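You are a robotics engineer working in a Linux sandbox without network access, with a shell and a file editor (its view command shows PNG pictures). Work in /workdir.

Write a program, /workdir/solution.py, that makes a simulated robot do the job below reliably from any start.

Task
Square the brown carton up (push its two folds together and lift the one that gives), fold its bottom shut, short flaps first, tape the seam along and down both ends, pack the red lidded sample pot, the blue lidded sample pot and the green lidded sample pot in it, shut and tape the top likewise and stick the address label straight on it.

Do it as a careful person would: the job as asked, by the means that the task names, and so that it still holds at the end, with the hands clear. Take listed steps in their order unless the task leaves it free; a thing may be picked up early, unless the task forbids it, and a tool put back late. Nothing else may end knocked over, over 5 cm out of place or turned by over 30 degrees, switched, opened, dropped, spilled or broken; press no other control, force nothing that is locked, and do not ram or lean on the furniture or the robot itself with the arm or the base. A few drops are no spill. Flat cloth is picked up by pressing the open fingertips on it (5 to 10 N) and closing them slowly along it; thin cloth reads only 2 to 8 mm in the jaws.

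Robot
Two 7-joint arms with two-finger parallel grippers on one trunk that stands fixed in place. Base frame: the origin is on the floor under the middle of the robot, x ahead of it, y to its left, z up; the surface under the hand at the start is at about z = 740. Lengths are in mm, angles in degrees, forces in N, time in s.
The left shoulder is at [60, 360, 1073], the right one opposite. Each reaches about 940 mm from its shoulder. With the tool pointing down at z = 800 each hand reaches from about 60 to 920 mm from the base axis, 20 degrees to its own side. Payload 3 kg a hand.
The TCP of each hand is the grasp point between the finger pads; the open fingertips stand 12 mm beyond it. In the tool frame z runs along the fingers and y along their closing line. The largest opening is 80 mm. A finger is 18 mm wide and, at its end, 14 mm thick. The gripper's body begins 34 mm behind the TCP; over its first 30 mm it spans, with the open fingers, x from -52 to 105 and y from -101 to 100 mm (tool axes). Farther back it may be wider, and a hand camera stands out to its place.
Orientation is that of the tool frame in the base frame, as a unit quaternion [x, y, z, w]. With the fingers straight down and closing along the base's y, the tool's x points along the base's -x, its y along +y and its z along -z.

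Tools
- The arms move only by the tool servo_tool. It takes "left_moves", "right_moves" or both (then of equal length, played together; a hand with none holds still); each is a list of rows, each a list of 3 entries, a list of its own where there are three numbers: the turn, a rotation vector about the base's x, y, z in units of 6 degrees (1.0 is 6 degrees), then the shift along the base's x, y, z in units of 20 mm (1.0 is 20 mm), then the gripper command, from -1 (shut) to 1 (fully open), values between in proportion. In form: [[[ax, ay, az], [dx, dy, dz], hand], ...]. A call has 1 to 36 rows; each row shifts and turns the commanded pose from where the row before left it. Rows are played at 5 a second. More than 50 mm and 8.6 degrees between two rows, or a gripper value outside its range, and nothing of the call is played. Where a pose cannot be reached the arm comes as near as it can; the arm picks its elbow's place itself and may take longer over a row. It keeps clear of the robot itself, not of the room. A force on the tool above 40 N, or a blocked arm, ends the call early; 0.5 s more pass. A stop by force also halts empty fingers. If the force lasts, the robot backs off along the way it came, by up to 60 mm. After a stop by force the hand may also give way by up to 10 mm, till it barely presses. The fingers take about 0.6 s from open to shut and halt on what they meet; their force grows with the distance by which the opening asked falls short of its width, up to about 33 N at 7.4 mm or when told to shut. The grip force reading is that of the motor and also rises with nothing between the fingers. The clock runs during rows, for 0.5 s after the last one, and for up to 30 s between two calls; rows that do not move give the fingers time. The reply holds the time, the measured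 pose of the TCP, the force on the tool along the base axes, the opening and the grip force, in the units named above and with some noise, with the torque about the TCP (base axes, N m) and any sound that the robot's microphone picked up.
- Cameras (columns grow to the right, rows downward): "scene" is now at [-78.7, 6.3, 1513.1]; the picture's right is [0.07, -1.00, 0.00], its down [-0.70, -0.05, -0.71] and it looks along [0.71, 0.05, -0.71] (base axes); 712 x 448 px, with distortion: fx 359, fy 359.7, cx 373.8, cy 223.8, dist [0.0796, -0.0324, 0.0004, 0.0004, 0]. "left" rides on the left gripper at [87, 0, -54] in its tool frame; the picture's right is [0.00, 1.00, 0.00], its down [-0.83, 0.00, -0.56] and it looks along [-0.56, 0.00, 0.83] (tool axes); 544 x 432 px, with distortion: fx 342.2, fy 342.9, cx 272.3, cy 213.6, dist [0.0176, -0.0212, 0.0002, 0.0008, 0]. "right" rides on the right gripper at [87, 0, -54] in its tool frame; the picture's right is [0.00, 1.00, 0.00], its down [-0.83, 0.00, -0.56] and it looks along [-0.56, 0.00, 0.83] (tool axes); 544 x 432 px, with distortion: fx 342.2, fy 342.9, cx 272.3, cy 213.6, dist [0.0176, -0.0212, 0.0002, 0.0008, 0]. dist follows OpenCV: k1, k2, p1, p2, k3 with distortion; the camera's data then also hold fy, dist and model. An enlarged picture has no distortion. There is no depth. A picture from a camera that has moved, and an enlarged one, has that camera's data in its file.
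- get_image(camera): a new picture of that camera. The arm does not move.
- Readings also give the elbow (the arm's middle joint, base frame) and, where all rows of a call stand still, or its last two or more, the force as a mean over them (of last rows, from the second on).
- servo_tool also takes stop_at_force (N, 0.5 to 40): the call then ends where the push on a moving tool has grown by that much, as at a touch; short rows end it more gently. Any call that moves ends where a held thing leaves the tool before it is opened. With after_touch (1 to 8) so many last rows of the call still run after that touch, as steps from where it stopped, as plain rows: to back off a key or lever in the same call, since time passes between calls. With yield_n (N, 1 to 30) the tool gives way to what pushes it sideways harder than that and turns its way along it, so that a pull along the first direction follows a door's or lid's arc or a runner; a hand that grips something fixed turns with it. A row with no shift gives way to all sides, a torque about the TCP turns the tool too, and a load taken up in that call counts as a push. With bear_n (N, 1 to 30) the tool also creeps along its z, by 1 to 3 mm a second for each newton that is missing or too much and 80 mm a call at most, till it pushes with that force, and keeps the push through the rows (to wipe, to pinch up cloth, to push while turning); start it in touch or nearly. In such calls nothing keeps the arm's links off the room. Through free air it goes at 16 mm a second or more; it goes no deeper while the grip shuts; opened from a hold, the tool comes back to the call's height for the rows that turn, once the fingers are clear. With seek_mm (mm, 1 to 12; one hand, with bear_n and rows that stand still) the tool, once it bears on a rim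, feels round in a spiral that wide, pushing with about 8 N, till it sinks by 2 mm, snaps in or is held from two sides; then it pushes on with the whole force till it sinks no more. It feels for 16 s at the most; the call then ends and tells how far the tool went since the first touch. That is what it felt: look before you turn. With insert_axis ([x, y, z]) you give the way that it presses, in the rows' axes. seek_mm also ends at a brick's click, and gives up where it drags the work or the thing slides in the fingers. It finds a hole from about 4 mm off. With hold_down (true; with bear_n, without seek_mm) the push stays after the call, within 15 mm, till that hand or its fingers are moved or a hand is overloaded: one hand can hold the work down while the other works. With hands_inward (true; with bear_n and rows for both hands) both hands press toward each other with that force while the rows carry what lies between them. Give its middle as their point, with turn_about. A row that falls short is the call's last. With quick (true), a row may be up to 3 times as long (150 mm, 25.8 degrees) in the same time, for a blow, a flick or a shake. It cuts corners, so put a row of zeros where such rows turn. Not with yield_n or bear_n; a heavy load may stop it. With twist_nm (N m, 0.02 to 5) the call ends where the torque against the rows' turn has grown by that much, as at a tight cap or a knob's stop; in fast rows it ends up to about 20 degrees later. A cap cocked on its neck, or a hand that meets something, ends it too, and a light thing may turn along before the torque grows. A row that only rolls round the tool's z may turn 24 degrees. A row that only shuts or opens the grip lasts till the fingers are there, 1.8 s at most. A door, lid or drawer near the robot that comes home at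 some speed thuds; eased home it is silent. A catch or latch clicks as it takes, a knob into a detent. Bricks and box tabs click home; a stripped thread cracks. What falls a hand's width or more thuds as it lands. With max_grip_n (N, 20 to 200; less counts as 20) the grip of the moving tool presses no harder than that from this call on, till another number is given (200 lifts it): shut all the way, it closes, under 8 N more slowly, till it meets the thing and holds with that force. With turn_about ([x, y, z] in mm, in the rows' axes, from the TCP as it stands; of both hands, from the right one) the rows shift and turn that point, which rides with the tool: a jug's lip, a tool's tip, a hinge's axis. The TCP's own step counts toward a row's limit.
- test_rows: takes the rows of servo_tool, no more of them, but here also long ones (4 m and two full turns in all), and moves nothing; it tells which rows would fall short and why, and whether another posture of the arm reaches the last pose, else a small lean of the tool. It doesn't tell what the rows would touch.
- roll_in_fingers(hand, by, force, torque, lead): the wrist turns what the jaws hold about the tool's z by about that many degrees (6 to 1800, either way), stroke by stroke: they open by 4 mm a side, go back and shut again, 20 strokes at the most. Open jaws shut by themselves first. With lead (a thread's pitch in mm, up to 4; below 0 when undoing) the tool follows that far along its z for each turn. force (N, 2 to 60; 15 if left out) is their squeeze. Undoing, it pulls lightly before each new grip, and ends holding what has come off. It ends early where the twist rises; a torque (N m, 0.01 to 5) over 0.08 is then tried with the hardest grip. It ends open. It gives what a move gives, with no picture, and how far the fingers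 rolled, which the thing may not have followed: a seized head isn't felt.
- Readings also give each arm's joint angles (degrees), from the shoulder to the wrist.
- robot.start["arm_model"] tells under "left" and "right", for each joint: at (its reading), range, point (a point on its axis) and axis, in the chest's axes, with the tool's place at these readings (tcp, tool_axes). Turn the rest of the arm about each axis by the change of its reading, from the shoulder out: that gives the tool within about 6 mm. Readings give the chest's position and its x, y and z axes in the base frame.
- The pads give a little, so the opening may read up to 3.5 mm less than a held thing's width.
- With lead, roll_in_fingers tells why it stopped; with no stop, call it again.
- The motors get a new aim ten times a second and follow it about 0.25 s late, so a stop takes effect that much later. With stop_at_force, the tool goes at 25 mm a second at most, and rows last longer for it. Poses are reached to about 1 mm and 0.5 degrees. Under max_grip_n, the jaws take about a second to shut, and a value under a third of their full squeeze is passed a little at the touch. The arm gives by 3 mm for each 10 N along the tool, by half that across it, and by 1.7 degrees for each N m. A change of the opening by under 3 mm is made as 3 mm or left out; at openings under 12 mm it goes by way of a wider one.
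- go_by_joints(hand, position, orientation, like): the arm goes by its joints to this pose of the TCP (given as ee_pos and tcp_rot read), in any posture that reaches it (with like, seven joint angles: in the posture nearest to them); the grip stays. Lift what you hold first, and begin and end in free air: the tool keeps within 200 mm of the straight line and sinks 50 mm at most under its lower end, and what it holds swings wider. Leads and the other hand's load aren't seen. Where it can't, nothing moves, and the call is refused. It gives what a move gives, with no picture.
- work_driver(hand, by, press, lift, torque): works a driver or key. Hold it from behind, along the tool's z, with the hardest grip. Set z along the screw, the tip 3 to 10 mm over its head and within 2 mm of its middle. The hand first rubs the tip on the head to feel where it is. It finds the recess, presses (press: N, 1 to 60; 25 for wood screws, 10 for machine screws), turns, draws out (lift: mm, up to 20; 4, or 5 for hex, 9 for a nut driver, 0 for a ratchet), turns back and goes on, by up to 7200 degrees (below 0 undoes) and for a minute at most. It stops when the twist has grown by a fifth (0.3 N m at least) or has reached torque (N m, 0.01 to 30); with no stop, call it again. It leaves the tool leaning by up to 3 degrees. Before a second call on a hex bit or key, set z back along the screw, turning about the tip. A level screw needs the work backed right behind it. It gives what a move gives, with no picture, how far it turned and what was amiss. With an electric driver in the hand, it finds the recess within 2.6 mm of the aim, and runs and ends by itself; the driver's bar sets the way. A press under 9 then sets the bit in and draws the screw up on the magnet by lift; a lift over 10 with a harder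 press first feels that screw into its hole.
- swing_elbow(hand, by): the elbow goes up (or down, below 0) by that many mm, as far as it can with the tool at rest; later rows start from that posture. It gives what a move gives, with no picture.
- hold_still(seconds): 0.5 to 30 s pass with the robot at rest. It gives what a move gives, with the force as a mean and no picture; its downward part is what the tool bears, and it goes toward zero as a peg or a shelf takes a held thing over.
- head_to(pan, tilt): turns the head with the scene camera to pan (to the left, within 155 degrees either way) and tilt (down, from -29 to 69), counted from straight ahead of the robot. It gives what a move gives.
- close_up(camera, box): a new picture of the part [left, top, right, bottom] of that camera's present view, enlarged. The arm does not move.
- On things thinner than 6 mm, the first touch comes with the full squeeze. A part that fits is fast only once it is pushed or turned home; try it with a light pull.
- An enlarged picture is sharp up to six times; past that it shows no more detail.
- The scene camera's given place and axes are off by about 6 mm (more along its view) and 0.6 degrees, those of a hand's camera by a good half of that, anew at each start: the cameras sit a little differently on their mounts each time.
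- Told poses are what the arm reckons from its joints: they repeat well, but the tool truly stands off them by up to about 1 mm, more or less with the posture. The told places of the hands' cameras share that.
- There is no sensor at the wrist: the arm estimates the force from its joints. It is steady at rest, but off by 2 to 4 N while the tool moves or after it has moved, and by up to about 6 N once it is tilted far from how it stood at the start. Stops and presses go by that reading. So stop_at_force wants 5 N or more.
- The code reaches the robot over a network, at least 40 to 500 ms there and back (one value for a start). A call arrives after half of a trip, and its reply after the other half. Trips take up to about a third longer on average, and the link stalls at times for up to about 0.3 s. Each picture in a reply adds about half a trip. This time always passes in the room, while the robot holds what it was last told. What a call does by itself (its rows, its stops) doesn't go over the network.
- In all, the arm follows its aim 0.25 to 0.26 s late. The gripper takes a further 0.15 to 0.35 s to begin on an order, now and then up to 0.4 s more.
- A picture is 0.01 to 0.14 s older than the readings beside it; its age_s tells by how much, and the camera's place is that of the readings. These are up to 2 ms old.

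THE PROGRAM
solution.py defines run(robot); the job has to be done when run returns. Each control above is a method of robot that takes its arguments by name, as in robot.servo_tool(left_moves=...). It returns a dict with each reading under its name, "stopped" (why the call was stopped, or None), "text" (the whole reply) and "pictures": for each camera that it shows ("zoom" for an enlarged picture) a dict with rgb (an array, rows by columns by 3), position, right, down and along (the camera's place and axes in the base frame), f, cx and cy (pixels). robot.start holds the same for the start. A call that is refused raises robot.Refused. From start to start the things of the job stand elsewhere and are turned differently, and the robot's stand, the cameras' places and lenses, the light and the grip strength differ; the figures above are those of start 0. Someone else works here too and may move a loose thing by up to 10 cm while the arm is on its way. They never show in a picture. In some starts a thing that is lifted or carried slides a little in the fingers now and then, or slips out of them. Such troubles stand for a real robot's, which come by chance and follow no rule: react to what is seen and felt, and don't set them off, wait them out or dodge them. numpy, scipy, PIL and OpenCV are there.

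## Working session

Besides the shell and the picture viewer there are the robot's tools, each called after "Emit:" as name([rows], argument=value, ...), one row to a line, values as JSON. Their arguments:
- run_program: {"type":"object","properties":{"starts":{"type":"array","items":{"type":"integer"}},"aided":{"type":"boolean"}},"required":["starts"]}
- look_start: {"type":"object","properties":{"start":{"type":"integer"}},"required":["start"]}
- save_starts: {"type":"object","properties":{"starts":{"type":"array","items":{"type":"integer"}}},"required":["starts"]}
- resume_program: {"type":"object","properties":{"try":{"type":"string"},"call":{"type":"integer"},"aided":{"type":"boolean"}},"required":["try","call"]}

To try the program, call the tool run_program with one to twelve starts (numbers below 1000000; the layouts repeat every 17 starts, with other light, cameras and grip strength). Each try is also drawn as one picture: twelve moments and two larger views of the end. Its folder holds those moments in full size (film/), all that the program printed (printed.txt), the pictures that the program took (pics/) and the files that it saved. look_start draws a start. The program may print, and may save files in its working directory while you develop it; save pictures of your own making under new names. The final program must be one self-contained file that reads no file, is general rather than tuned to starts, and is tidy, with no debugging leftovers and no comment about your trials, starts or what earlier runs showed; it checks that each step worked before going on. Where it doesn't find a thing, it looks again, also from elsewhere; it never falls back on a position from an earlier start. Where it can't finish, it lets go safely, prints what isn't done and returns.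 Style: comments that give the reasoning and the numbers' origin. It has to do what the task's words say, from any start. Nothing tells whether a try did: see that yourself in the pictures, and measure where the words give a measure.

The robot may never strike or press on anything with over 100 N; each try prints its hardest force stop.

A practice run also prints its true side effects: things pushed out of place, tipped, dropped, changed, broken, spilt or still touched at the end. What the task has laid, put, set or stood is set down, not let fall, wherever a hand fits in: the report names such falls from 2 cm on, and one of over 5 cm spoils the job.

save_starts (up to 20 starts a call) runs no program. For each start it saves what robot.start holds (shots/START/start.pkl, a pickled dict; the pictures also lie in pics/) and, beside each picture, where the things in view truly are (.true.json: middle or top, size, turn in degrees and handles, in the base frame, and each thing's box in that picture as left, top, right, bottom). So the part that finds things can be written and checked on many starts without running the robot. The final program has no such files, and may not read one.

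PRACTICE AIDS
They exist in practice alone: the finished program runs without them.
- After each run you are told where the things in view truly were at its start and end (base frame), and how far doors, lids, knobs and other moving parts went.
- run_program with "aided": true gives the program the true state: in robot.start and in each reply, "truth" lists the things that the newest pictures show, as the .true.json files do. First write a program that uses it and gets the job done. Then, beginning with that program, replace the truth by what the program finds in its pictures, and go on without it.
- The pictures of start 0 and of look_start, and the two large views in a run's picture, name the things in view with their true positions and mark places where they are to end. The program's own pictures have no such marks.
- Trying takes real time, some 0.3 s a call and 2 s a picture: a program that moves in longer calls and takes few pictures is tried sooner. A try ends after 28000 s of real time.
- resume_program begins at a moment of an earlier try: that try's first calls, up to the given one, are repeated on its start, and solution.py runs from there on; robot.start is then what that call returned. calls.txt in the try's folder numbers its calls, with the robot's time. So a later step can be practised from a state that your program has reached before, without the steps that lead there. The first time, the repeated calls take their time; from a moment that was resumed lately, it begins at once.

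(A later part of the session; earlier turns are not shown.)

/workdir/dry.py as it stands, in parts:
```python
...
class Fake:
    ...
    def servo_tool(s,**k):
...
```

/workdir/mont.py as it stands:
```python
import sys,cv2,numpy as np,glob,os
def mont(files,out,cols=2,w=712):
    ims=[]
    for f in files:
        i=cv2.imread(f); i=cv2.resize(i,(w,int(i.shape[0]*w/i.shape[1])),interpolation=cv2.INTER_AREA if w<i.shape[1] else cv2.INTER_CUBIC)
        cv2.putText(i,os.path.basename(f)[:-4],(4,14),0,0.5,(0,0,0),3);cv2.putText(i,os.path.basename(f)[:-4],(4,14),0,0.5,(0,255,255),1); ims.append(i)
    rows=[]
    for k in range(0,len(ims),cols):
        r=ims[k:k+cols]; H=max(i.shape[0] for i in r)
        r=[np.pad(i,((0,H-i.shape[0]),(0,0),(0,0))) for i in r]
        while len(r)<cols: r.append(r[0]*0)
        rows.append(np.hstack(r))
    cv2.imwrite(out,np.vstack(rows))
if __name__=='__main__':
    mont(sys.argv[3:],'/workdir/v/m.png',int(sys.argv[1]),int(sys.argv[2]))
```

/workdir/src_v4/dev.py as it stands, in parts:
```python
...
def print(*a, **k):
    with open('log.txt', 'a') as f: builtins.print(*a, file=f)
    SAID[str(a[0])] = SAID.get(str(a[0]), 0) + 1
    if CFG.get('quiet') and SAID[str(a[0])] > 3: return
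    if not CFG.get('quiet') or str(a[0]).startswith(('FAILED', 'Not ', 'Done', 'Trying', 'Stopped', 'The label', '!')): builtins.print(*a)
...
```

View /workdir/runs/125_start74/film.png

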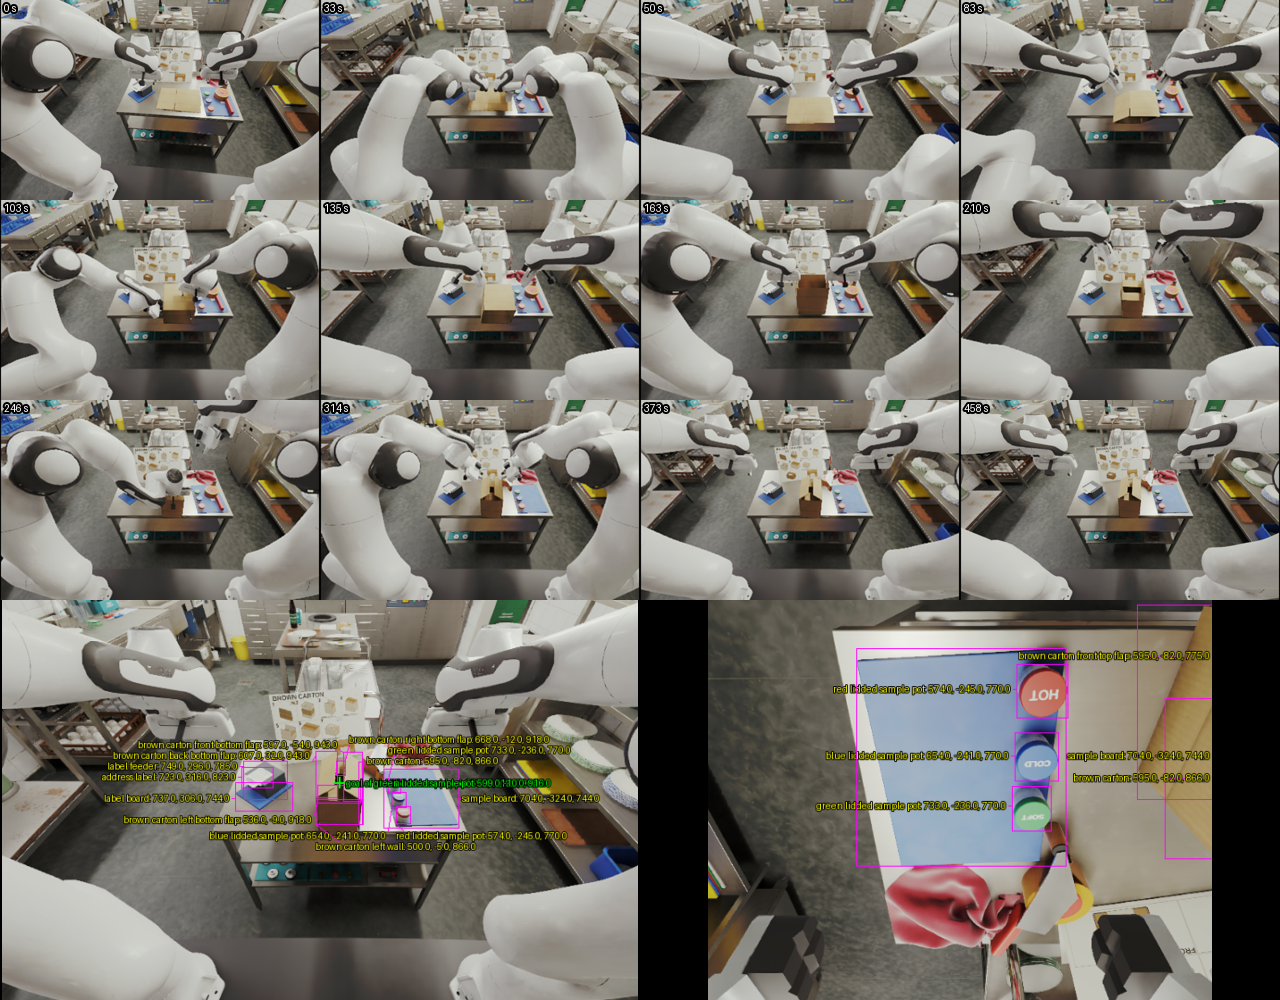

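```bash
cd /workdir && python3 -c "
from mont import mont
p='runs/125_start74/pics/'
mont([p+x for x in ['147_right.png','154_zoom.png','165_zoom.png','191_right.png','194_right.png','195_zoom.png']],'v/m.png',3,520)
"; cat src/b_eyes.py
```

```text
# ------------------------------------------------------------------------------------------ shapes
# The sizes of the things are those that fit their pictures; only their places change from job to job.

# A box or, if round, a cylinder about its third axis. The axes are half extents, as columns.
Solid = namedtuple('Solid', 'centre axes colour round', defaults=(None, False))


def block(frame, centre, size, colour=None, round=False):
    return Solid(frame.point(*centre), frame.R * vec(*size) / 2, colour, round)


def rod(start, end, radius):
    along = (end - start) / 2
    across = unit(np.cross(along, vec(1, 1, 0.1)))
    return Solid(start + along, np.column_stack([across * radius, np.cross(unit(along), across) * radius, along]),
                 round=True)


@dataclass
class Thing:
    """Something that stands on the table. Its freedoms are the fields that pictures have to tell, and it
    counts as seen if it reaches the least fitness in one of them (see fitness(): about 1 at best)."""
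    x: float
    y: float
    yaw: float = 0.0

    freedoms = ('x', 'y', 'yaw')
    least = 0.7

    def frame(self, z=TABLE):
        return Frame((self.x, self.y, z), self.yaw)

    def apart(self, other):
        """How far it lies from the other, counting a degree as a millimetre."""
        return np.linalg.norm([self.x - other.x, self.y - other.y, self.yaw - other.yaw])


class Board(Thing):
    """The blue board under the pots and the tape gun."""

    name = 'board'

    def solids(self):
        return [block(self.frame(), (0, 0, 4), (320, 230, 8), 'blue')]

    def bears(self, thing):
        x, y, _ = self.frame().local(thing.frame().origin)
        return abs(x) < 160 and abs(y) < 115


@dataclass
class Label(Thing):
    """The address label, heading from its bar code to its first line."""
    z: float = FEEDER_TOP

    name = 'label'

    def solids(self):
        return [block(self.frame(self.z), (0, 0, 0), (LABEL_LENGTH, LABEL_WIDTH, 0.2), 'white')]


@dataclass
class Tape(Thing):
    """A strip of tape, as far as it lies on the seam."""
    z: float = TABLE

    name = 'tape'
    freedoms = ('y', 'yaw')
    least = 0.53        # brown on brown, so only its edges count: one of them alone reaches about 0.35

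    def solids(self):
        return [block(self.frame(self.z), (0, 0, 0), (LENGTH + 2 * CARD, TAPE_WIDTH, 0.2))]


class Feeder(Thing):
    """The label's feeder on its board, placed by the label that juts out of it."""

    name = 'label feeder'

    def label(self):
        return Label(self.x, self.y, self.yaw)

    def solids(self):
        frame = self.frame(BOARD_TOP)
        return self.label().solids() + [block(frame, (37, 0, 37), (108, 117, 74)),
                                        block(frame, (16.5, 0, -4), (179, 150, 8), 'blue')]


@dataclass
class Gun(Thing):
    """The tape gun lying on its side, heading from its handle to its head: handle, roll and hub."""
    foot: float = BOARD_TOP

    name = 'tape gun'
    least = 0.57        # from near by, part of it is outside the picture

    def solids(self):
        frame = self.frame(self.foot + HANDLE_HEIGHT)
        return [block(frame, (5.5, 0, 0), (129, 21, 31), 'red'),
                block(frame, (130, 27, 1), (108, 108, 50), round=True),
                block(frame, (130, 27, 26), (75.6, 75.6, 0.2), 'red', round=True)]


@dataclass
class Pot(Thing):
    colour: str = ''
    foot: float = BOARD_TOP

    freedoms = ('x', 'y')
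    least = 0.82        # more than its edges alone can reach, so the colour has to be right too

    @property
    def name(self):
        return self.colour + ' pot'

    def solids(self):
        frame = self.frame(self.foot + POT_HEIGHT)
        return [block(frame, (0, 0, -5.5), (47.2, 47.2, 11.5), self.colour, round=True),
                block(frame, (0, 0, -27), (41.2, 41.2, 32), round=True)]


FLAPS = ('far', 'near', 'left', 'right')
FLAT, SHUT = 2.0, 90.0


@dataclass
class Carton(Thing):
    """Placed by the middle of the face that it rests on and the heading of its length (on end: of its axis)."""
    rests_on: str = 'side'   # 'side' (a long wall), 'flaps' (bottom up), 'end' (a short wall) or 'bottom'
    shear: float = 90.0      # angle between its long and short walls
    far: float = 0.0         # the four upper flaps, named for yaw 0: 0 stands straight, below 0 leans out
    near: float = 0.0
    left: float = 0.0
    right: float = 0.0

    name = 'carton'
    least = 0.5         # many of its edges are brown on brown

    def middle(self):
        if self.rests_on == 'side':
            return self.frame().point(WIDTH * cosd(self.shear) / 2, 0, WIDTH * sind(self.shear) / 2)
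        return self.frame(CREASE_Z.get(self.rests_on, TABLE + 160) - 20).origin

    @property
    def freedoms(self):
        shear = ('shear',) if self.shear != FLAT else ()
        flaps = FLAPS if self.rests_on in CREASE_Z else ()
        return ('x', 'y', 'yaw') + shear + tuple(name for name in flaps if getattr(self, name) != SHUT)

    def solids(self):
        """Three panels for each wall in turn (right, far, left, near): the wall, its upper and its lower flap."""
        across = WIDTH * vec(cosd(self.shear), sind(self.shear), 0)
        corners = np.array([-X * LENGTH / 2, X * LENGTH / 2, X * LENGTH / 2 + across, -X * LENGTH / 2 + across])
        if self.rests_on == 'side':
            axes, height = np.column_stack([X, Z, -Y]), CARD
        elif self.rests_on == 'end':
            corners, axes, height = corners - across / 2, rot(Y, 90), LENGTH / 2 + CARD
        else:
            corners, axes, height = corners - across / 2, np.eye(3), CREASE_Z[self.rests_on] - LONG_CREASE - TABLE
        lower = SHUT if self.rests_on == 'bottom' else 0
        panels = []
        for index, upper in enumerate((self.right, self.far, self.left, self.near)):
            along = (corners[(index + 1) % 4] - corners[index]) / 2
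            out = np.cross(unit(along), Z)
            middle = corners[index] + along + out * CARD / 2
            crease, spare = ((LONG_CREASE, 1), (SHORT_CREASE, -1))[index % 2]
            panels.append((middle, along, out, Z * crease))
            for end, angle in ((1, upper), (-1, lower)):
                reach = (end * Z * cosd(angle) - out * sind(angle)) * (FLAP + 1) / 2
                panels.append((middle + end * crease * Z + reach, along + unit(along) * spare,
                               unit(np.cross(reach, along)), reach))
        frame = self.frame(TABLE + height)
        R = frame.R @ axes
        return [Solid(frame.origin + R @ middle, R @ np.column_stack([along, normal * CARD / 2, up]), 'brown')
                for middle, along, normal, up in panels]


@dataclass
class Held(Thing):
    """A thing that was taken at the pose grip and is now carried at the pose hand. Between flat pads it
    can only slide along the tool's x and z (here x and y) and turn about their closing line (yaw)."""
    thing: Thing = None
    grip: Pose = None
    hand: Pose = None

    def solids(self):
        R = self.hand.R @ rot(Y, self.yaw) @ self.grip.R.T
        origin = self.place_of(np.zeros(3))
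        return [solid._replace(centre=origin + R @ (solid.centre - self.grip.p), axes=R @ solid.axes)
                for solid in self.thing.solids()]

    def place_of(self, point):
        """Where a point of the thing is now, given in the tool's axes as it was taken."""
        return self.hand.p + self.hand.R @ (vec(self.x, 0, self.y) + rot(Y, self.yaw) @ point)

    def correct(self, pose):
        """The pose that brings the thing where the given one would have, had it not slid."""
        R = pose.R @ rot(Y, -self.yaw)
        return Pose(pose.p - R @ vec(self.x, 0, self.y), R, pose.gap)


def arm_solids(arms, hand):
    """The arm, as far as it blocks a view: fingers, gripper, camera, wrist, forearm and upper arm."""
    p, R, elbow = arms.place(hand), arms.attitude(hand), vec(*arms.read[hand + '_elbow'])
    boxes = [((0, side * (arms.gap(hand) / 2 + 12), -11), (13, 14, 25)) for side in (-1, 1)]
    boxes += [((0, 0, -68), (34, 106, 36)), ((26, 0, -64), (82, 24, 22))]
    wrist = p - 210 * R[:, 2]
    return ([Solid(p + R @ vec(*centre), R * vec(*half)) for centre, half in boxes]
            + [rod(p - 100 * R[:, 2], p - 290 * R[:, 2], 58), rod(wrist, elbow, 100),
               rod(elbow, vec(60, 360 * SIDE[hand], 1073), 90)])


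def hidden(points, eye, solids):
    """Which of the points a solid hides from the eye. Solids are shrunk by 0.3 mm to spare their own edges."""
    found = np.zeros(len(points), bool)
    for solid in solids:
        sizes = np.linalg.norm(solid.axes, axis=0)
        inverse = np.linalg.inv(solid.axes * np.maximum(sizes - 0.3, 0.01) / sizes).T
        start, ray = (points - solid.centre) @ inverse, (eye - points) @ inverse + 1e-9
        enter, leave = np.sort([(-1 - start) / ray, (1 - start) / ray], axis=0)
        if solid.round:
            a, b, c = ((p[:, :2] * q[:, :2]).sum(1) for p, q in ((ray, ray), (start, ray), (start, start)))
            root = np.sqrt(np.maximum(b * b - a * (c - 1), 0))
            enter[:, 0], leave[:, 0] = (-b - root) / a, (-b + root) / a
        found |= np.maximum(enter.max(1), 0) < np.minimum(leave.min(1), 1)
    return found


class Marks:
    """Points on a shape's edges (with their directions) or faces, which follow the shape as it changes."""

    def __init__(self, solids, spacing, faces=False):
        marks = []
        for index, solid in enumerate(solids):
            counts = np.round(2 * np.linalg.norm(solid.axes, axis=0) / spacing).astype(int)
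            for at, way in (self._on_faces if faces else self._on_edges)(solid, counts):
                marks.append((index, at, way))
        self.index, self.at, self.way = (np.array(column) for column in zip(*marks))

    @staticmethod
    def _spread(count):
        return (np.arange(count) + 0.5) / count * 2 - 1 if count else ()

    def _on_edges(self, solid, counts):
        if solid.round:
            for angle, z in product(180 * self._spread(3 * counts[0]), (-1, 1)):
                yield (cosd(angle), sind(angle), z), (-sind(angle), cosd(angle), 0)
            return
        for axis in range(3):
            for a, b, c in product(self._spread(counts[axis]), (-1, 1), (-1, 1)):
                yield np.roll((a, b, c), axis), np.eye(3)[axis]

    def _on_faces(self, solid, counts):
        for axis in (2,) if solid.round else range(3):
            for a, b, c in product((-1, 1), *(self._spread(counts[(axis + k) % 3]) for k in (1, 2))):
                if not solid.round or np.hypot(b, c) < 0.95:
                    yield np.roll((a, b, c), axis), X

    def on(self, solids):
        centres, axes = (np.array([solid[k] for solid in solids])[self.index] for k in (0, 1))
        ways = np.einsum('nij,nj->ni', axes, self.way)
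        return centres + np.einsum('nij,nj->ni', axes, self.at), ways / np.linalg.norm(ways, axis=1)[:, None]


# ---------------------------------------------------------------------------------------- pictures

# Hue, its allowed spread and least chroma in CIE Lab; wide, since light and colour cast vary and lids glare.
COLOURS = {'brown': (90, 30, 11), 'blue': (268, 40, 5), 'red': (35, 35, 7), 'green': (145, 32, 7)}
CAMERAS = ('left', 'right', 'scene')


class View:
    """A picture without lens distortion, its edges and colours, the camera that took it and the solids
    that stood in its way."""

    BINS = 8

    def __init__(self, camera, picture, mount, blocks):
        self.camera, self.mount, self.blocks = camera, mount, blocks
        self.eye = np.array(picture['position'], float)
        self.axes = np.array([picture[name] for name in ('right', 'down', 'along')], float)
        self.focal = vec(picture['f'], picture.get('fy') or picture['f'])
        self.centre = vec(picture['cx'], picture['cy'])
        rgb = np.ascontiguousarray(picture['rgb'], np.uint8)
        if picture.get('dist') is not None:
            lens = np.array([[self.focal[0], 0, self.centre[0]], [0, self.focal[1], self.centre[1]], [0, 0, 1]])
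            rgb = cv2.undistort(rgb, lens, np.array(picture['dist'], float))
        self.size = vec(*rgb.shape[1::-1])
        if camera in SIDE:      # a hand's own fingertips show from 0.28 focal lengths below the centre
            self.size[1] = self.centre[1] + 0.28 * self.focal[1]
        self.lab = cv2.GaussianBlur(cv2.cvtColor(rgb.astype(np.float32) / 255, cv2.COLOR_RGB2Lab), (0, 0), 0.8)
        dx, dy = (cv2.Sobel(self.lab, cv2.CV_32F, *order, scale=1 / 8) for order in ((1, 0), (0, 1)))
        # Products of the colour gradients: they give the contrast across any direction.
        self.slopes = cv2.GaussianBlur(np.dstack([(dx * dx).sum(2), (dx * dy).sum(2), (dy * dy).sum(2)]), (0, 0), 0.6)
        # Most of a picture is plain, so a low quantile of the contrast measures its grain.
        self.grain = max(np.sqrt(np.percentile(self.slopes[..., 0] + self.slopes[..., 2], 25)), 0.3)
        self._distances, self._maps = None, {}

    def local(self, points):
        """Points in the camera's axes, corrected for how it sits on its mount."""
        seen = (points - self.eye) @ self.axes.T - self.mount[:3]
        return seen - np.cross(np.radians(self.mount[3:]), seen)

    def pixels(self, seen):
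        return self.centre + self.focal * seen[..., :2] / np.maximum(seen[..., 2:], 1)

    def project(self, points):
        return self.pixels(self.local(points))

    def scale(self, point):
        """Pixels a millimetre at that point."""
        return self.focal[0] / np.linalg.norm(point - self.eye)

    def normals(self, points, ways):
        along = self.project(points + ways) - self.project(points)
        return along[:, ::-1] * (1, -1) / (np.linalg.norm(along, axis=1)[:, None] + 1e-9)

    def layers(self, points, ways):
        """Which layer of the edge map holds edges that run those ways."""
        u, v = self.normals(points, ways).T
        return np.round(np.arctan2(v, u) / np.pi * self.BINS).astype(int) % self.BINS

    def inside(self, pixels):
        u, v = pixels[..., 0], pixels[..., 1]
        return (u > 5) & (v > 5) & (u < self.size[0] - 6) & (v < self.size[1] - 6)

    def shows(self, points, solids):
        shown = self.inside(self.project(points))
        shown[shown] = ~hidden(points[shown], self.eye, solids + self.blocks)
        return shown

    def edge_map(self, blur):
        """For each direction, how much nearer a pixel is to such an edge than its surroundings are."""
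        if self._distances is None:
            xx, xy, yy = cv2.split(self.slopes)
            angle, contrast = np.arctan2(2 * xy, xx - yy) / 2, np.sqrt(xx + yy) / self.grain * 20
            dx, dy = (np.int16(contrast * part) for part in (np.cos(angle), np.sin(angle)))
            edges = cv2.Canny(dx, dy, 40, 70, L2gradient=True) > 0
            self._distances = [
                cv2.distanceTransform(np.uint8(~edges | (abs(nearest(np.degrees(angle), way, 180) - way) > 20)),
                                      cv2.DIST_L2, 3) for way in np.arange(self.BINS) * 180 / self.BINS]
        blur = int(np.clip(round(blur), 1, 16))
        if blur not in self._maps:
            near = [np.exp(-0.5 * (np.minimum(distance, 5 * blur) / blur) ** 2) for distance in self._distances]
            self._maps[blur] = np.array([m - 0.7 * cv2.blur(m, (8 * blur + 9,) * 2) for m in near], np.float16)
        return self._maps[blur]

    def colour_map(self, colour):
        """From 0 to 1, how much each pixel has that colour."""
        if colour not in self._maps:
            light, a, b = cv2.split(self.lab)
            chroma = np.hypot(a, b)
            if colour == 'white':
                match = np.clip((light - 50) / 15, 0, 1) * np.clip((16 - chroma) / 6, 0, 1)
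            else:
                hue, spread, least = COLOURS[colour]
                off = abs(nearest(np.degrees(np.arctan2(b, a)), hue, 360) - hue)
                match = np.clip((spread - off) / 10, 0, 1) * np.clip((chroma - least) / 6, 0, 1)
            self._maps[colour] = match
        return self._maps[colour]

    def edges_near(self, pixels, normals, blur):
        """How far along its normal each pixel is from an edge that runs its way, and how sure that is."""
        reach = int(2.5 * blur + 2)
        shifts = np.arange(-reach, reach + 1)
        at = np.float32(pixels[:, None] + shifts[:, None] * normals[:, None])
        xx, xy, yy = np.moveaxis(cv2.remap(self.slopes, at[..., 0], at[..., 1], cv2.INTER_LINEAR), 2, 0)
        u, v = normals[:, :1], normals[:, 1:]
        across = np.maximum(u * u * xx + 2 * u * v * xy + v * v * yy, 0)
        contrast = np.sqrt(across) / self.grain
        before, here, after = contrast[:, :-2], contrast[:, 1:-1], contrast[:, 2:]
        peak = (here > before) & (here >= after)
        offsets = shifts[1:-1] + peak * (after - before) / (2 * np.maximum(2 * here - before - after, 1e-6))
        aligned = (across / (xx + yy + 1e-9))[:, 1:-1] ** 6
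        weights = peak * aligned * here ** 2 / (here ** 2 + 9) * np.exp(-0.5 * (offsets / blur) ** 2)
        total = weights.sum(1)
        return (weights * offsets).sum(1) / (total + 1e-9), np.minimum(total, 1)


def fitness(solids, views, blur_mm, fixed=(), shifts=np.zeros((1, 3)), turns=(0,), pivot=np.zeros(3)):
    """How well the solids match the views in edges and colour, for each turn about the pivot (rows) and
    each shift (columns). The fixed solids only hide them."""
    size = max(np.linalg.norm(solid.axes) for solid in solids)
    edges, faces = Marks(solids, size / 6), Marks(solids, size / 4, faces=True)
    colours = np.array([solid.colour or '' for solid in solids])[faces.index]
    score = np.zeros((len(turns), len(shifts)))
    for view in views:
        moved = np.float32(view.local(pivot + shifts) - view.local(pivot))[:, None]
        for marks in (edges, faces):
            points, ways = marks.on(solids)
            shown = ~hidden(points, view.eye, solids + list(fixed))
            if marks is faces:
                shown &= colours != ''
            if not shown.any():
                continue
            if marks is faces:
                names, layer = np.unique(colours[shown], return_inverse=True)
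                maps = np.array([view.colour_map(name) for name in names]) * 0.4
            else:
                maps = view.edge_map(blur_mm * view.scale(solids[0].centre))
            for row, turn in enumerate(turns):
                R = rot(Z, turn)
                turned = (points[shown] - pivot) @ R.T + pivot
                if marks is edges:
                    layer = view.layers(turned, ways[shown] @ R.T)
                pixels = view.pixels(np.float32(view.local(turned)) + moved)
                inside = view.inside(pixels)
                u, v = np.moveaxis((pixels * inside[..., None] + 0.5).astype(np.int32), 2, 0)
                score[row] += (maps[layer, v, u] * inside).mean(1, dtype=np.float32)
    return score / len(views)


def search(guess, views, reach, turn=0.0, fixed=()):
    """The best match within reach (along x and y) and turn of the guess: a coarse grid first, then a
    fine one round each of its three best places. Returns the thing and its fitness."""
    def tried(thing, reach, turn, step):
        xs, ys = (np.arange(-int(r / step), int(r / step) + 1) * step for r in np.broadcast_to(reach, 2))
        shifts = np.array(list(product(xs, ys, [0])))
        turns = steps(-turn, turn, step / 2) if turn and 'yaw' in thing.freedoms else [0.0]
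        score = fitness(thing.solids(), views, 0.8 * step, fixed, shifts, turns, thing.frame().origin)
        while True:
            row, column = np.unravel_index(score.argmax(), score.shape)
            dx, dy, _ = shifts[column]
            yield replace(thing, x=thing.x + dx, y=thing.y + dy, yaw=thing.yaw + turns[row]), score.max()
            score[:, np.linalg.norm(shifts - shifts[column], axis=1) < 2.5 * step] = -1

    step = 6.0 if isinstance(guess, Pot) else 12.0
    coarse = tried(guess, reach, turn, step)
    return max((next(tried(next(coarse)[0], step, min(turn, step / 2), step / 4)) for _ in range(3)),
               key=lambda found: found[1])


def flap_angle(carton, name, views):
    """The angle at which that flap makes the whole carton match best. Each 8 mm of edge in a picture counts
    once, for or against: else a shut flap, whose edges all lie on others, would match even where it is not."""
    marks, stretch = Marks(carton.solids(), 4), 8

    def match(angle):
        solids = replace(carton, **{name: angle}).solids()
        points, ways = marks.on(solids)
        # An edge of the tape can pass for the flap's rim, so the expected angle has a start of about that length.
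        length = 260 * np.exp(-((angle - getattr(carton, name)) / 20) ** 2)
        for view in views:
            shown, scale = view.shows(points, solids), view.scale(carton.middle())
            pixels, layer = view.project(points[shown]), view.layers(points[shown], ways[shown])
            u, v = (pixels.T + 0.5).astype(int)
            _, cell, sharing = np.unique(np.column_stack([pixels // (stretch * scale), layer]), axis=0,
                                         return_inverse=True, return_counts=True)
            # The map reads about 0.8 on an edge and 0 off it.
            length += stretch * ((view.edge_map(3 * scale)[layer, v, u] - 0.4) / sharing[cell.ravel()]).sum()
        return length

    return max(np.arange(-90, SHUT + 1, 6), key=match)


class Eyes:
    """Finds things by fitting their edges to pictures, and learns on the way how the cameras sit."""

    def __init__(self, arms):
        self.arms, self.scene = arms, None
        self.mounts = np.zeros((len(CAMERAS), 6))
        # The stated errors of the cameras' places and axes, as an information matrix.
        errors = np.array([[3, 3, 4, .3, .3, .3]] * 2 + [[5, 5, 9, .5, .5, .5]])
        self.known = np.diag(errors.ravel() ** -2.0)

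    def view(self, camera, picture):
        blocks = [solid for hand in SIDE if hand != camera for solid in arm_solids(self.arms, hand)]
        return View(camera, picture, self.mounts[CAMERAS.index(camera)], blocks)

    def take(self, hands, target=None, size=230):
        """New views from those hands and, given a target, the scene camera's close-up of size mm round it."""
        robot = self.arms.robot
        views = [self.view(hand, robot.get_image(camera=hand)['pictures'][hand]) for hand in hands]
        if target is not None:
            scene = self.scene = self.scene or self.view('scene', robot.get_image(camera='scene')['pictures']['scene'])
            centre, half = scene.project(target), size * scene.focal / scene.local(target)[2] * (1, 0.75)
            box = np.clip([centre - half, centre + half], 0, scene.size).astype(int).ravel().tolist()
            views.append(self.view('scene', robot.close_up(camera='scene', box=box)['pictures']['zoom']))
        return views

    def find(self, guesses, views, reach=36, turn=12, fixed=()):
        """The guess that matches best, fitted to the views, or None if even that one is not there."""
        thing, _ = max((search(guess, views, reach, turn, fixed) for guess in guesses), key=lambda found: found[1])
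        (thing,), (share,) = self.refine([thing], views, fixed)
        best = max(fitness(thing.solids(), [view], 3, fixed)[0, 0] for view in views)
        return thing if share > 0.25 and best > thing.least else None

    def still_there(self, thing, views, fixed=()):
        """Whether the thing is where it was, from views that may show only a part of it."""
        (seen,), (share,) = self.refine([thing], views, fixed)
        return share > 0.3 and seen.apart(thing) < 8

    def in_hand(self, held, views, xs, ys):
        """How a carried thing sits in the fingers, given the slides it may have made, or None if it is gone."""
        slides = product(xs, ys, range(-24, 25, 6))
        guesses = sorted((replace(held, x=x, y=y, yaw=yaw) for x, y, yaw in slides),
                         key=lambda guess: fitness(guess.solids(), views, 5)[0, 0])
        fits = [self.refine([guess], views, blurs=(8, 6, 5, 4, 3, 2, 2, 1.5, 1)) for guess in guesses[-5:]]
        likely = {share: held for (held,), (share,) in fits if share > 0.3 and held.x < max(xs) + 3}
        return likely[max(likely)] if likely else None

    def refine(self, things, views, fixed=(), blurs=(5, 4, 3, 3, 2, 2, 1.5, 1, 1), learn=False):
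        """Pulls the things' edges onto the nearest edges in the views (Gauss-Newton, with the search
        narrowing). Returns the things and the share of each one's edges that were found."""
        things = list(things)
        free = [(index, name) for index, thing in enumerate(things) for name in thing.freedoms]
        size = len(free) + self.mounts.size
        mounts = self.mounts.copy()
        marks = [Marks(thing.solids(), 9 if isinstance(thing, Carton) else 4) for thing in things]
        for blur in blurs:
            shapes = [thing.solids() for thing in things]
            normal, pull = np.zeros((size, size)), np.zeros(size)
            found, sought = np.zeros(len(things)), np.zeros(len(things))
            for index, thing in enumerate(things):
                points, ways = marks[index].on(shapes[index])
                nudged = {column: marks[index].on(replace(thing, **{name: getattr(thing, name) + 0.1}).solids())[0]
                          for column, (owner, name) in enumerate(free) if owner == index}
                for view in views:
                    shown = view.shows(points, sum(shapes, list(fixed)))
                    if shown.sum() < 5:
                        continue
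                    seen, normals = view.local(points[shown]), view.normals(points[shown], ways[shown])
                    pixels, scale = view.pixels(seen), max(1.0, view.focal[0] / 700)
                    offsets, weights = view.edges_near(pixels, normals, blur * scale)
                    changed = {column: view.local(others[shown]) for column, others in nudged.items()}
                    changes = [*np.eye(3), *(np.cross(np.radians(axis), seen) for axis in np.eye(3))]
                    for column, change in enumerate(changes, len(free) + 6 * CAMERAS.index(view.camera)):
                        changed[column] = seen - 0.1 * change
                    slopes = np.zeros((len(pixels), size))
                    for column, others in changed.items():
                        slopes[:, column] = ((view.pixels(others) - pixels) * normals).sum(1) / 0.1
                    found[index] += weights.sum()
                    sought[index] += len(weights)
                    # Neighbouring marks err alike, so a view counts as no more than 25 readings good to a pixel.
                    weights = weights * min(0.3, 25 / len(weights)) / scale ** 2
                    normal += slopes.T @ (slopes * weights[:, None])
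                    pull += slopes.T @ (offsets * weights)
            normal += np.diag([0.02] * len(free) + [0] * self.mounts.size)
            normal[len(free):, len(free):] += self.known
            pull[len(free):] -= self.known @ (self.mounts - mounts).ravel()
            step = np.linalg.solve(normal, pull)
            for (index, name), change in zip(free, step):
                things[index] = replace(things[index], **{name: getattr(things[index], name) + change})
            self.mounts += step[len(free):].reshape(self.mounts.shape)
        if learn:
            self.known = np.linalg.inv(np.linalg.inv(normal)[len(free):, len(free):])
        else:
            self.mounts[:] = mounts
        return things, found / np.maximum(sought, 30)
```

View /workdir/v/m.png

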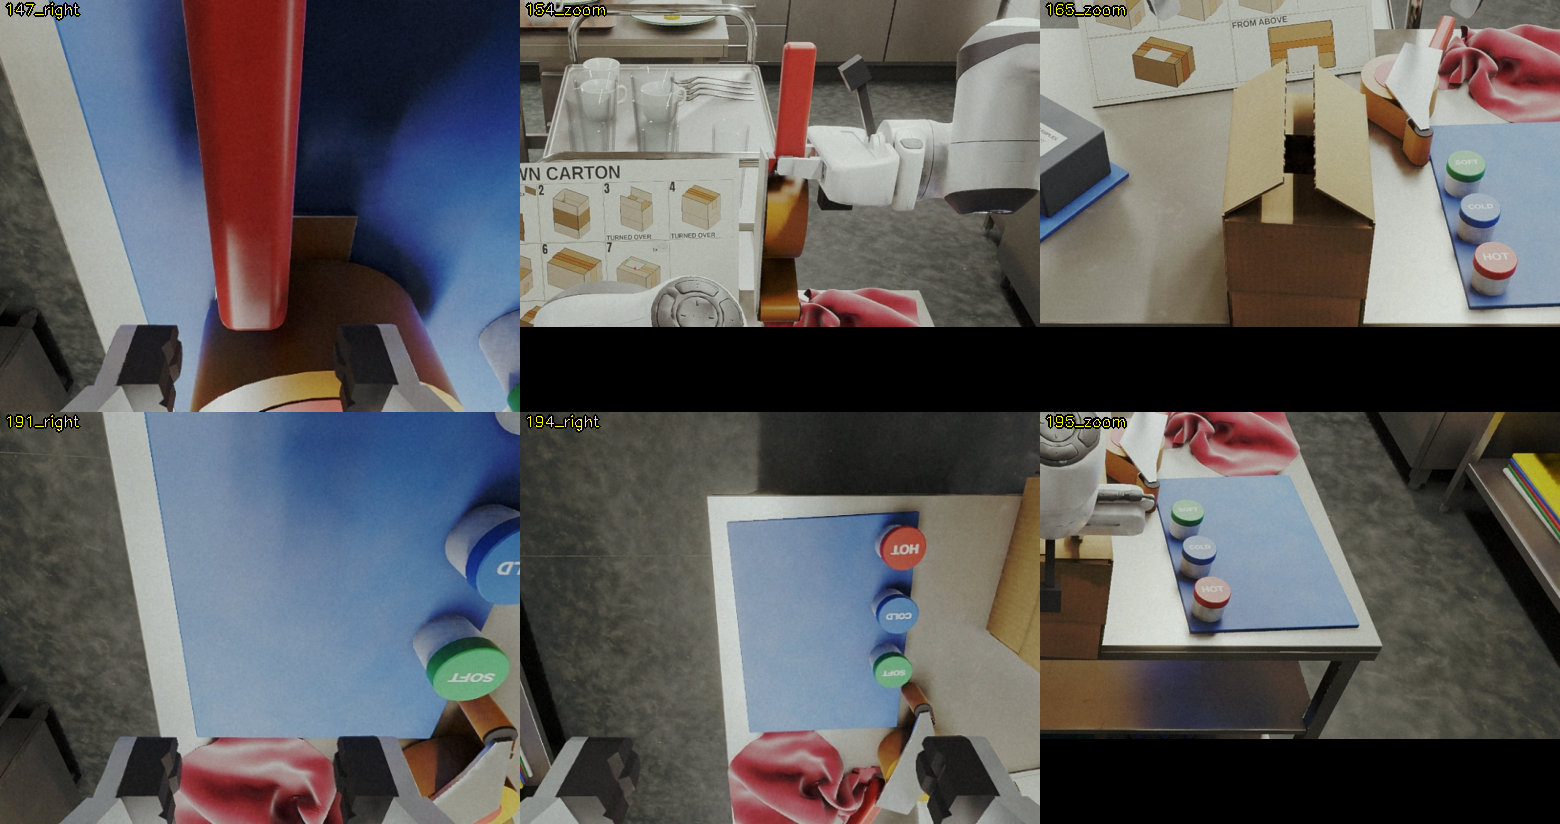

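```bash
cd /workdir && cat > solution.py <<'EOF'
def run(robot):
    def show(r):
        print(r['time'], r['right_ee_pos'], r['right_tcp_rot'], r['right_force'], r['right_wrist_torque'], r['right_finger_gap'], r['right_gripper_force'], r.get('stopped'), [l for l in r['text'].split('\n') if 'heard' in l])
    show(robot.start)
    r = robot.close_up(camera='scene', box=[300, 100, 540, 280])
    r = robot.get_image(camera='right')
    for i in range(2):
        r = robot.servo_tool(right_moves=[[[0,0,0],[0,0,0],-1]])
        show(r)
    r = robot.close_up(camera='scene', box=[300, 100, 540, 280])
EOF
```

```text
(no output)
```

Emit:
resume_program(try="125_start74", call=127)

```text
start 74: the program ran to its end; ended at 280 s after 5 calls; force stops 0; side effects: wc gun is still touched; wc carton back bottom is still touched; wc carton front bottom is still touched; picture: runs/126_start74/film.png
truly, at the start (base frame, mm): brown carton middle [690.0, 52.0, 742.0], turned -93.0 degrees; red lidded sample pot middle [574.0, -245.0, 770.0], turned -87.0 degrees; brown carton inside top [641.0, 54.0, 813.0], turned -93.0 degrees; blue lidded sample pot middle [654.0, -240.0, 770.0], turned -87.0 degrees; green lidded sample pot middle [734.0, -236.0, 770.0], turned -87.0 degrees; address label middle [723.0, 316.0, 823.0], turned -128.0 degrees; brown carton left bottom flap middle [605.0, 86.0, 748.0], turned to 0.0 degrees (shut 90.0, open 0.0); brown carton right bottom flap middle [595.0, -114.0, 744.0], turned to -0.0 degrees (shut 90.0, open 0.0); red tape gun middle [699.0, -362.0, 777.0], turned 3.0 degrees; sample board middle [704.0, -322.0, 744.0], turned -87.0 degrees; brown carton right wall middle [682.0, -118.0, 744.0], turned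 to 2.0 degrees (shut 90.0, open 0.0); brown carton back bottom flap middle [593.0, -83.0, 751.0], turned to 0.0 degrees (shut 90.0, open 0.0); label feeder middle [749.0, 296.0, 785.0], turned -128.0 degrees; brown carton front bottom flap middle [599.0, 56.0, 742.0], turned to 0.0 degrees (shut 90.0, open 0.0); brown carton left wall middle [692.0, 82.0, 748.0], turned to 2.0 degrees (shut 90.0, open 0.0); brown carton back wall middle [684.0, -88.0, 751.0], turned to 178.0 degrees (shut 90.0, open 0.0)
truly, at the end (base frame, mm): brown carton middle [599.0, -99.0, 866.0], turned 0.0 degrees; red lidded sample pot middle [574.0, -245.0, 770.0], turned -87.0 degrees; blue lidded sample pot middle [654.0, -240.0, 770.0], turned -87.0 degrees; green lidded sample pot middle [733.0, -235.0, 770.0], turned -87.0 degrees; address label middle [723.0, 316.0, 823.0], turned -128.0 degrees; brown carton left bottom flap middle [536.0, -28.0, 917.0], turned to 91.1 degrees (shut 90.0, open 0.0); red tape gun middle [790.0, -25.0, 1095.0], turned -179.0 degrees; brown carton front bottom flap middle [599.0, -63.0, 922.0], turned to 90.4 degrees (shut 90.0, open 0.0); brown carton left wall middle [501.0, -26.0, 866.0], turned to 87.2 degrees (shut 90.0, open 0.0); brown carton back bottom flap middle [606.0, 9.0, 922.0], turned to 90.4 degrees (shut 90.0, open 0.0); brown carton back wall middle [606.0, 45.0, 866.0], turned to 92.8 degrees (shut 90.0, open 0.0); brown carton left top flap middle [501.0, -26.0, 779.0], turned to 0.0 degrees (shut 90.0, open 0.0); brown carton front top flap middle [599.0, -98.0, 775.0], turned to 0.3 degrees (shut 90.0, open 0.0); brown carton back top flap middle [606.0, 44.0, 775.0], turned to 1.4 degrees (shut 90.0, open 0.0); carton leaflet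 middle [999.0, 89.0, 873.0], turned -87.0 degrees; sample board middle [704.0, -322.0, 744.0], turned -87.0 degrees
truly, parts that move: brown carton left bottom flap turns from 90 (shut) to 0 (open) degrees: 0 at the start, 0 to 172 on the way, 91.1 at the end; brown carton right bottom flap turns from 90 (shut) to 0 (open) degrees: -0 at the start, -0 to 172 on the way, 91.1 at the end; brown carton right wall turns from 90 (shut) to 0 (open) degrees: 2 at the start, 2 to 135 on the way, 87.2 at the end; brown carton back bottom flap turns from 90 (shut) to 0 (open) degrees: 0 at the start, 0 to 90.4 on the way, 90.4 at the end; brown carton front bottom flap turns from 90 (shut) to 0 (open) degrees: 0 at the start, -0.2 to 90.4 on the way, 90.4 at the end; brown carton left wall turns from 90 (shut) to 0 (open) degrees: 2 at the start, 2 to 135 on the way, 87.2 at the end; brown carton back wall turns from 90 (shut) to 0 (open) degrees: 178 at the start, 45 to 178 on the way, 92.8 at the end; brown carton right top flap turns from 90 (shut) to 0 (open) degrees: -0 at the start, -0 to -0 on the way, 0 at the end
278.2 [778.2, -22.0, 1129.5] [0.544, 0.456, 0.455, -0.538] [6.4, -2.4, -2.5] [-0.21, 0.34, 0.85] 22.0 34.1 None []
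279.3 [778.2, -22.0, 1129.5] [0.544, 0.456, 0.455, -0.538] [6.4, -2.3, -2.4] [-0.22, 0.34, 0.86] 22.0 34.4 None []
280.1 [778.2, -22.0, 1129.5] [0.544, 0.456, 0.455, -0.538] [6.4, -2.2, -2.5] [-0.21, 0.34, 0.86] 22.0 33.8 None []
```

```bash
cd /workdir && cp solution_v4.py solution.py && ls -t runs | head -1; ls runs/126_start74/pics; cat src/dev.py | head -150
```

```text
126_start74
158_zoom.json
158_zoom.png
159_right.json
159_right.png
162_zoom.json
162_zoom.png

# ======================= development harness =======================
import pickle, os, json, traceback, copy, dataclasses
np.set_printoptions(precision=1, suppress=True, linewidth=200)
CFG = json.load(open('/workdir/cfg.json'))
import builtins, warnings
warnings.simplefilter('ignore'); SAID = {}
def print(*a, **k):
    with open('log.txt', 'a') as f: builtins.print(*a, file=f)
    SAID[str(a[0])] = SAID.get(str(a[0]), 0) + 1
    if CFG.get('quiet') and SAID[str(a[0])] > 3: return
    if not CFG.get('quiet') or str(a[0]).startswith(('FAILED', 'Not ', 'Done', 'Trying', 'Stopped', 'The label', '!')): builtins.print(*a)
ORDER = []
class Proxy:
    def __init__(s, robot, n):
        s.r, s.n, s.start, s.T, s.shots, s.Refused = robot, n, robot.start, {}, [], robot.Refused; s.last = robot.start
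    def __getattr__(s, name):
        if name.startswith('__'): raise AttributeError(name)
        f = getattr(s.r, name)
        def call(**k):
            n = int(CFG.get('trace', 0)); keys = [a for a in k if a.endswith('_moves')]
            if not n or name != 'servo_tool': return call1(**k)
            line = [x.lineno for x in traceback.extract_stack() if x.name not in ('move', 'both', 'call', 'nudge', 'roll', '_', '<lambda>')][-1]
            if not CFG.get('l0', 0) <= line <= CFG.get('l1', 1e9): return call1(**k)
            said = []
            for i in range(0, len(k[keys[0]]), n):
                r = call1(**{a: (v[i:i + n] if a in keys else v) for a, v in k.items()})
                ang = ''
                if CFG.get('pics'):
                    s.T = {}; s.close_up(camera='scene', box=[280, 130, 520, 280])
                    ang = ' '.join('%s=%.0f' % (''.join(w[0] for w in a.split()), x['now']) for a, x in sorted(s.T.items()) if 'now' in x and (abs(x['now']) > 2.5) and a != 'back wall') + ' ' + str([s.T.get('brown carton', {}).get(a) for a in ('centre', 'yaw', 'tilt')])
                print('    @%d.%d' % (line, i + n), *['%s%s F%s' % (h[0], np.round(r[h + '_ee_pos']).astype(int), np.round(r[h + '_force']).astype(int)) for h in SIDE], r['right_finger_gap'], ang, r['right_wrist_torque'][1], *[l[7:] for l in r['text'].split('\n') if l.startswith('heard:')])
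                if JOB[0] and r is not None: said += [l for l in r['text'].split('\n') if l.startswith('heard:')]
                if r['stopped'] or 'short by' in r['text']: break
            r = dict(r); r['text'] = '\n'.join([l for l in r['text'].split('\n') if not l.startswith('heard:')] + said)
            return r
        def call1(**k):
            r = f(**k); s.n += 1
            where = [(x.name, x.lineno) for x in traceback.extract_stack() if x.name not in ('move', 'both', 'call', 'call1', 'nudge', 'roll', '_', '<lambda>')][-1]
            if r.get('stopped') and not k.get('stop_at_force') == 6: print('! STOP', s.n, where, r['stopped'][:70], *[r[h + x] for h in SIDE for x in ('_ee_pos', '_force', '_wrist_torque', '_joint angles', '_elbow')])
            if 'short by' in r['text']: print('! SHORT', s.n, where, [l[-120:] for l in r['text'].split('\n') if 'short by' in l], r['left_joint angles'], r['right_joint angles'])
            if name == 'go_by_joints': print('   joints', k['hand'], s.last[k['hand'] + '_joint angles'], '->', r[k['hand'] + '_joint angles'], 'off', np.array(r[k['hand'] + '_ee_pos']) - k['position'], '%.1fs' % (r['time'] - s.last['time']), r['text'][:150].replace('\n', '|') if CFG.get('joints') else '')
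            for l in r['text'].split('\n'):
                if l.startswith('heard:') and set(l[6:].replace(',', ' ').split()) - {'rip'}: print('!   heard' if 'thud' in l or 'crack' in l else '   heard', s.n, where, l[6:])
            if 'left_force' in r:
                s.last = r
                for h in SIDE:
                    j = r[h + '_joint angles']
                    if CFG.get('jl') and h == 'left' and name in ('servo_tool', 'go_by_joints') and j != s.__dict__.get('jl') and ('left_moves' in k or 'like' in k): s.__dict__['jl'] = j; print('   J', where[1], np.round(j).astype(int).tolist())
                    if max(abs(j[0]), abs(j[2]), abs(j[4])) > 155 or abs(j[1]) > 93 or j[5] < -25 or not -200 < j[6] < 114: print('   near limit', where, h, j)
            if r.get('truth'):
                t = r['truth']; t = t['things'] if isinstance(t, dict) else t
                s.T.update({x['name'].replace('brown carton ', ''): x for x in t})
            for cam in r.get('pictures') or {}: s.shots.append(len(ORDER)); ORDER.append(cam); pickle.dump(ORDER, open('order.pkl', 'wb'))
            if 'left_force' in r:
                for h in SIDE: s.fmax[h] = max(s.fmax[h], np.linalg.norm(r[h + '_force']))
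                if CFG.get('forces') and name == 'servo_tool' and CFG.get('l0', 0) <= where[1] <= CFG.get('l1', 1e9) and max(np.linalg.norm(r[h + '_force']) for h in SIDE) > CFG['forces']: print('    F', where, r['left_force'], r['right_force'], r['right_finger_gap'], np.round(r['right_ee_pos']), [l for l in r['text'].split('\n') if l.startswith('heard')], r['right_wrist_torque'], *([r['right_joint angles'], r['left_joint angles'], r['left_ee_pos'], r['left_wrist_torque']] if CFG.get('joints') else ()))
                if CFG.get('shots') and name == 'servo_tool' and CFG.get('l0', 0) <= where[1] <= CFG.get('l1', 1e9):
                    c = JOB[0].eyes.scene.project(JOB[0].top_frame().point(CFG.get('sx', -110), 0, -10)); w = CFG['shots']
                    s.T = {}; s.close_up(camera='scene', box=[int(c[0] - w), int(c[1] - w * .75), int(c[0] + w), int(c[1] + w * .75)])
                    g = s.T.get('red tape gun')
                    if g: print('      gun', JOB[0].top_frame().local(vec(*g['centre'])), JOB[0].top_frame().local(vec(*g['handles'][0])), {k: v for k, v in g.items() if k not in ('centre', 'handles', 'name', 'box', 'size')})
            return r
        return call
def true_carton(T, guess):
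    c = T['brown carton']
    if guess.rests_on == 'side':
        w = T.get('left wall') or T.get('right wall')
        yaw = c['yaw']
        if 'left wall' in T and 'right wall' in T:
            d = vec(*T['right wall']['centre']) - T['left wall']['centre']; yaw = np.degrees(np.arctan2(d[1], d[0]))
        return Carton(c['centre'][0], c['centre'][1], yaw, 'side', w['now'] if w else 180 - T['back wall']['now'])
    def pairs(a, b):
        out = [(vec(*T[a + ' %s flap' % e]['pivot']), vec(*T[b + ' %s flap' % e]['pivot'])) for e in ('top', 'bottom') if a + ' %s flap' % e in T and b + ' %s flap' % e in T]
        wa = 'brown carton' if a == 'front' else a + ' wall'
        if wa in T and b + ' wall' in T: out.append((vec(*T[wa]['centre']), vec(*T[b + ' wall']['centre'])))
        return np.array(out).reshape(-1, 2, 3)
    L, W = pairs('left', 'right'), pairs('front', 'back')
    if guess.rests_on == 'end':
        m = (vec(*c['centre']) + T['back wall']['centre']) / 2 if 'back wall' in T else (vec(*T['left wall']['centre']) + T['right wall']['centre']) / 2
        ax = [T[k]['axis'] for k in T if k.startswith(('left ', 'right ')) and 'flap' in k][0]
        return Carton(m[0], m[1], nearest(np.degrees(np.arctan2(ax[1], ax[0])) - 90, 0, 180), 'end', **ALL_SHUT)
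    m = np.concatenate([L, W]).mean((0, 1))
    ang = lambda d: np.degrees(np.arctan2(d[1], d[0]))
    yaw = nearest(ang((L[:, 1] - L[:, 0]).mean(0)), guess.yaw, 180) if len(L) else guess.yaw
    shear = nearest(ang((W[:, 1] - W[:, 0]).mean(0)) - yaw, 90, 180) if len(W) else guess.shear
    fl = [getattr(guess, n) for n in FLAPS]; R = rot(Z, yaw)
    for k, t in T.items():
        if 'flap' in k and t['pivot'][2] > 830:
            d = R.T @ (vec(*t['pivot']) - m)
            fl[(0 if d[0] > 0 else 1) if abs(d[0]) > abs(d[1]) else (2 if d[1] > 0 else 3)] = t['now']
    return Carton(m[0], m[1], yaw, guess.rests_on, shear, *fl)
def true_of(t, T):
    try:
        if isinstance(t, Carton): return true_carton(T, t)
        if isinstance(t, Gun): g = T['red tape gun']; return Gun(*g['handles'][0][:2], g['yaw'])
        if isinstance(t, Pot): return replace(t, x=T[t.colour + ' lidded sample pot']['centre'][0], y=T[t.colour + ' lidded sample pot']['centre'][1])
        if isinstance(t, (Label, Feeder)): l = T['address label']; return replace(t, x=l['centre'][0], y=l['centre'][1], yaw=nearest(l['yaw'] + 90, t.yaw, 180))
    except Exception: return None
def show(t):
    if t is None: return 'None'
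    names = ('x', 'y', 'yaw') + ((('shear',) + (FLAPS if t.rests_on in CREASE_Z else ())) if isinstance(t, Carton) else ())
    s = '%s %s' % (getattr(t, 'rests_on', getattr(t, 'name', 'held')), np.array([getattr(t, n) for n in names]))
    u = true_of(t, JOB[0].arms.robot.T)
    if u:
        e = np.array([getattr(t, n) - getattr(u, n) for n in names]); s += ' err %s' % e
        if abs(e[:4]).max() > 6 or abs(e).max() > 12: s += ' <<<'
    return ' '.join(s.split())
GUN = [0]; LOOKS = []; STAGE = ['']; JOB = [None]
def wrap(cls, name):
    def deco(f):
        old = getattr(cls, name); setattr(cls, name, lambda s, *a, **k: f(old, s, *a, **k))
    return deco
def caller(): return [x.name for x in traceback.extract_stack() if x.name not in ('<lambda>', '_', 'caller', 'take')][-3:]
@wrap(Eyes, 'take')
def _(old, s, *a, **k):
    r = s.arms.robot; r.shots = []; who = caller()
    if not (who[-1] in ('look', 'survey') and LOOKS and LOOKS[-1]['n'] >= r.n - 1 and LOOKS[-1]['who'] == who): r.T = {}
    v = old(s, *a, **k)
    LOOKS.append(dict(kind=k.pop('kind', who[-1]), who=who, n=r.n, stage=STAGE[0], read={k: v for k, v in s.arms.read.items() if k not in ('pictures', 'truth', 'arm_model')}, shots=r.shots, T=copy.deepcopy(r.T), mounts=s.mounts.copy(), known=s.known.copy(), carton=JOB[0].carton and JOB[0].carton.__dict__, expected=JOB[0].expected and JOB[0].expected.__dict__))
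    pickle.dump(LOOKS, open('looks.pkl', 'wb')); return v
@wrap(Eyes, 'refine')
def _(old, s, *a, **k):
    o = old(s, *a, **k); s.shares = o[1]; s.seen = o[0]; return o
@wrap(Eyes, 'find')
def _(old, s, guesses, views, reach=36, turn=12, fixed=()):
    o = old(s, guesses, views, reach, turn, fixed); t = s.seen[0]
    if not o or not isinstance(t, Carton): print('   find' if o else '! not found', caller()[-1], show(t), 'q %.2f best %.2f' % (s.shares[0], max(fitness(t.solids(), [v], 3, fixed)[0, 0] for v in views)))
    return o
@wrap(Eyes, 'still_there')
def _(old, s, *a, **k):
    o = old(s, *a, **k); print('   still' if o else '! gone', show(s.seen[0]), 'q %.2f d %.1f' % (s.shares[0], s.seen[0].apart(a[0]))); return o
@wrap(Eyes, 'in_hand')
def _(old, s, *a, **k):
    o = old(s, *a, **k)
    if o and isinstance(o.thing, Gun): o = replace(o, x=o.x + CFG.get('gunx', 0))
    print('   in hand' if o else '! not in hand', show(o or s.seen[0]), 'q %.2f' % s.shares[0]); return o
@wrap(Job, 'inspect_gun')
def _(old, s):
    o = old(s); print('!   roller moved' if o > 7 else '    roller moved', '%.1f' % o); return o
@wrap(Job, 'look')
def _(old, s, *a, **k):
    o = old(s, *a, **k); t = show(o); print('!  look' if '<<<' in t else '   look', caller()[-1], t, 'q %.2f' % s.eyes.shares[0]); return o
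def snap(job, kind):
    a = job.arms; job.eyes.take(['right']); LOOKS[-1]['kind'] = kind
    T = a.robot.T; R, p = a.attitude('right'), a.place('right')
    if kind.startswith('gun') and 'red tape gun' in T:
        g = T['red tape gun']; h, c = R.T @ (vec(*g['handles'][0]) - p), R.T @ (vec(*g['centre']) - p); d = h - c; yaw = -np.degrees(np.arctan2(d[2], d[0])); t = h - rot(Y, yaw) @ vec(GUN_GRIP, 0, -2); v = vec(t[0], t[2], yaw)
        ch = abs(v - GUN[0]).max() if kind != 'gun lifted' else abs(v).max() - 1; GUN[0] = v
        print('!   slid' if ch > 2.2 or abs(h[1]) > 3 else '   ', kind, v, 'y %.0f' % h[1], a.gap('right'), 'FL', a.force('left'), T.get('brown carton', {}).get('centre'))
```

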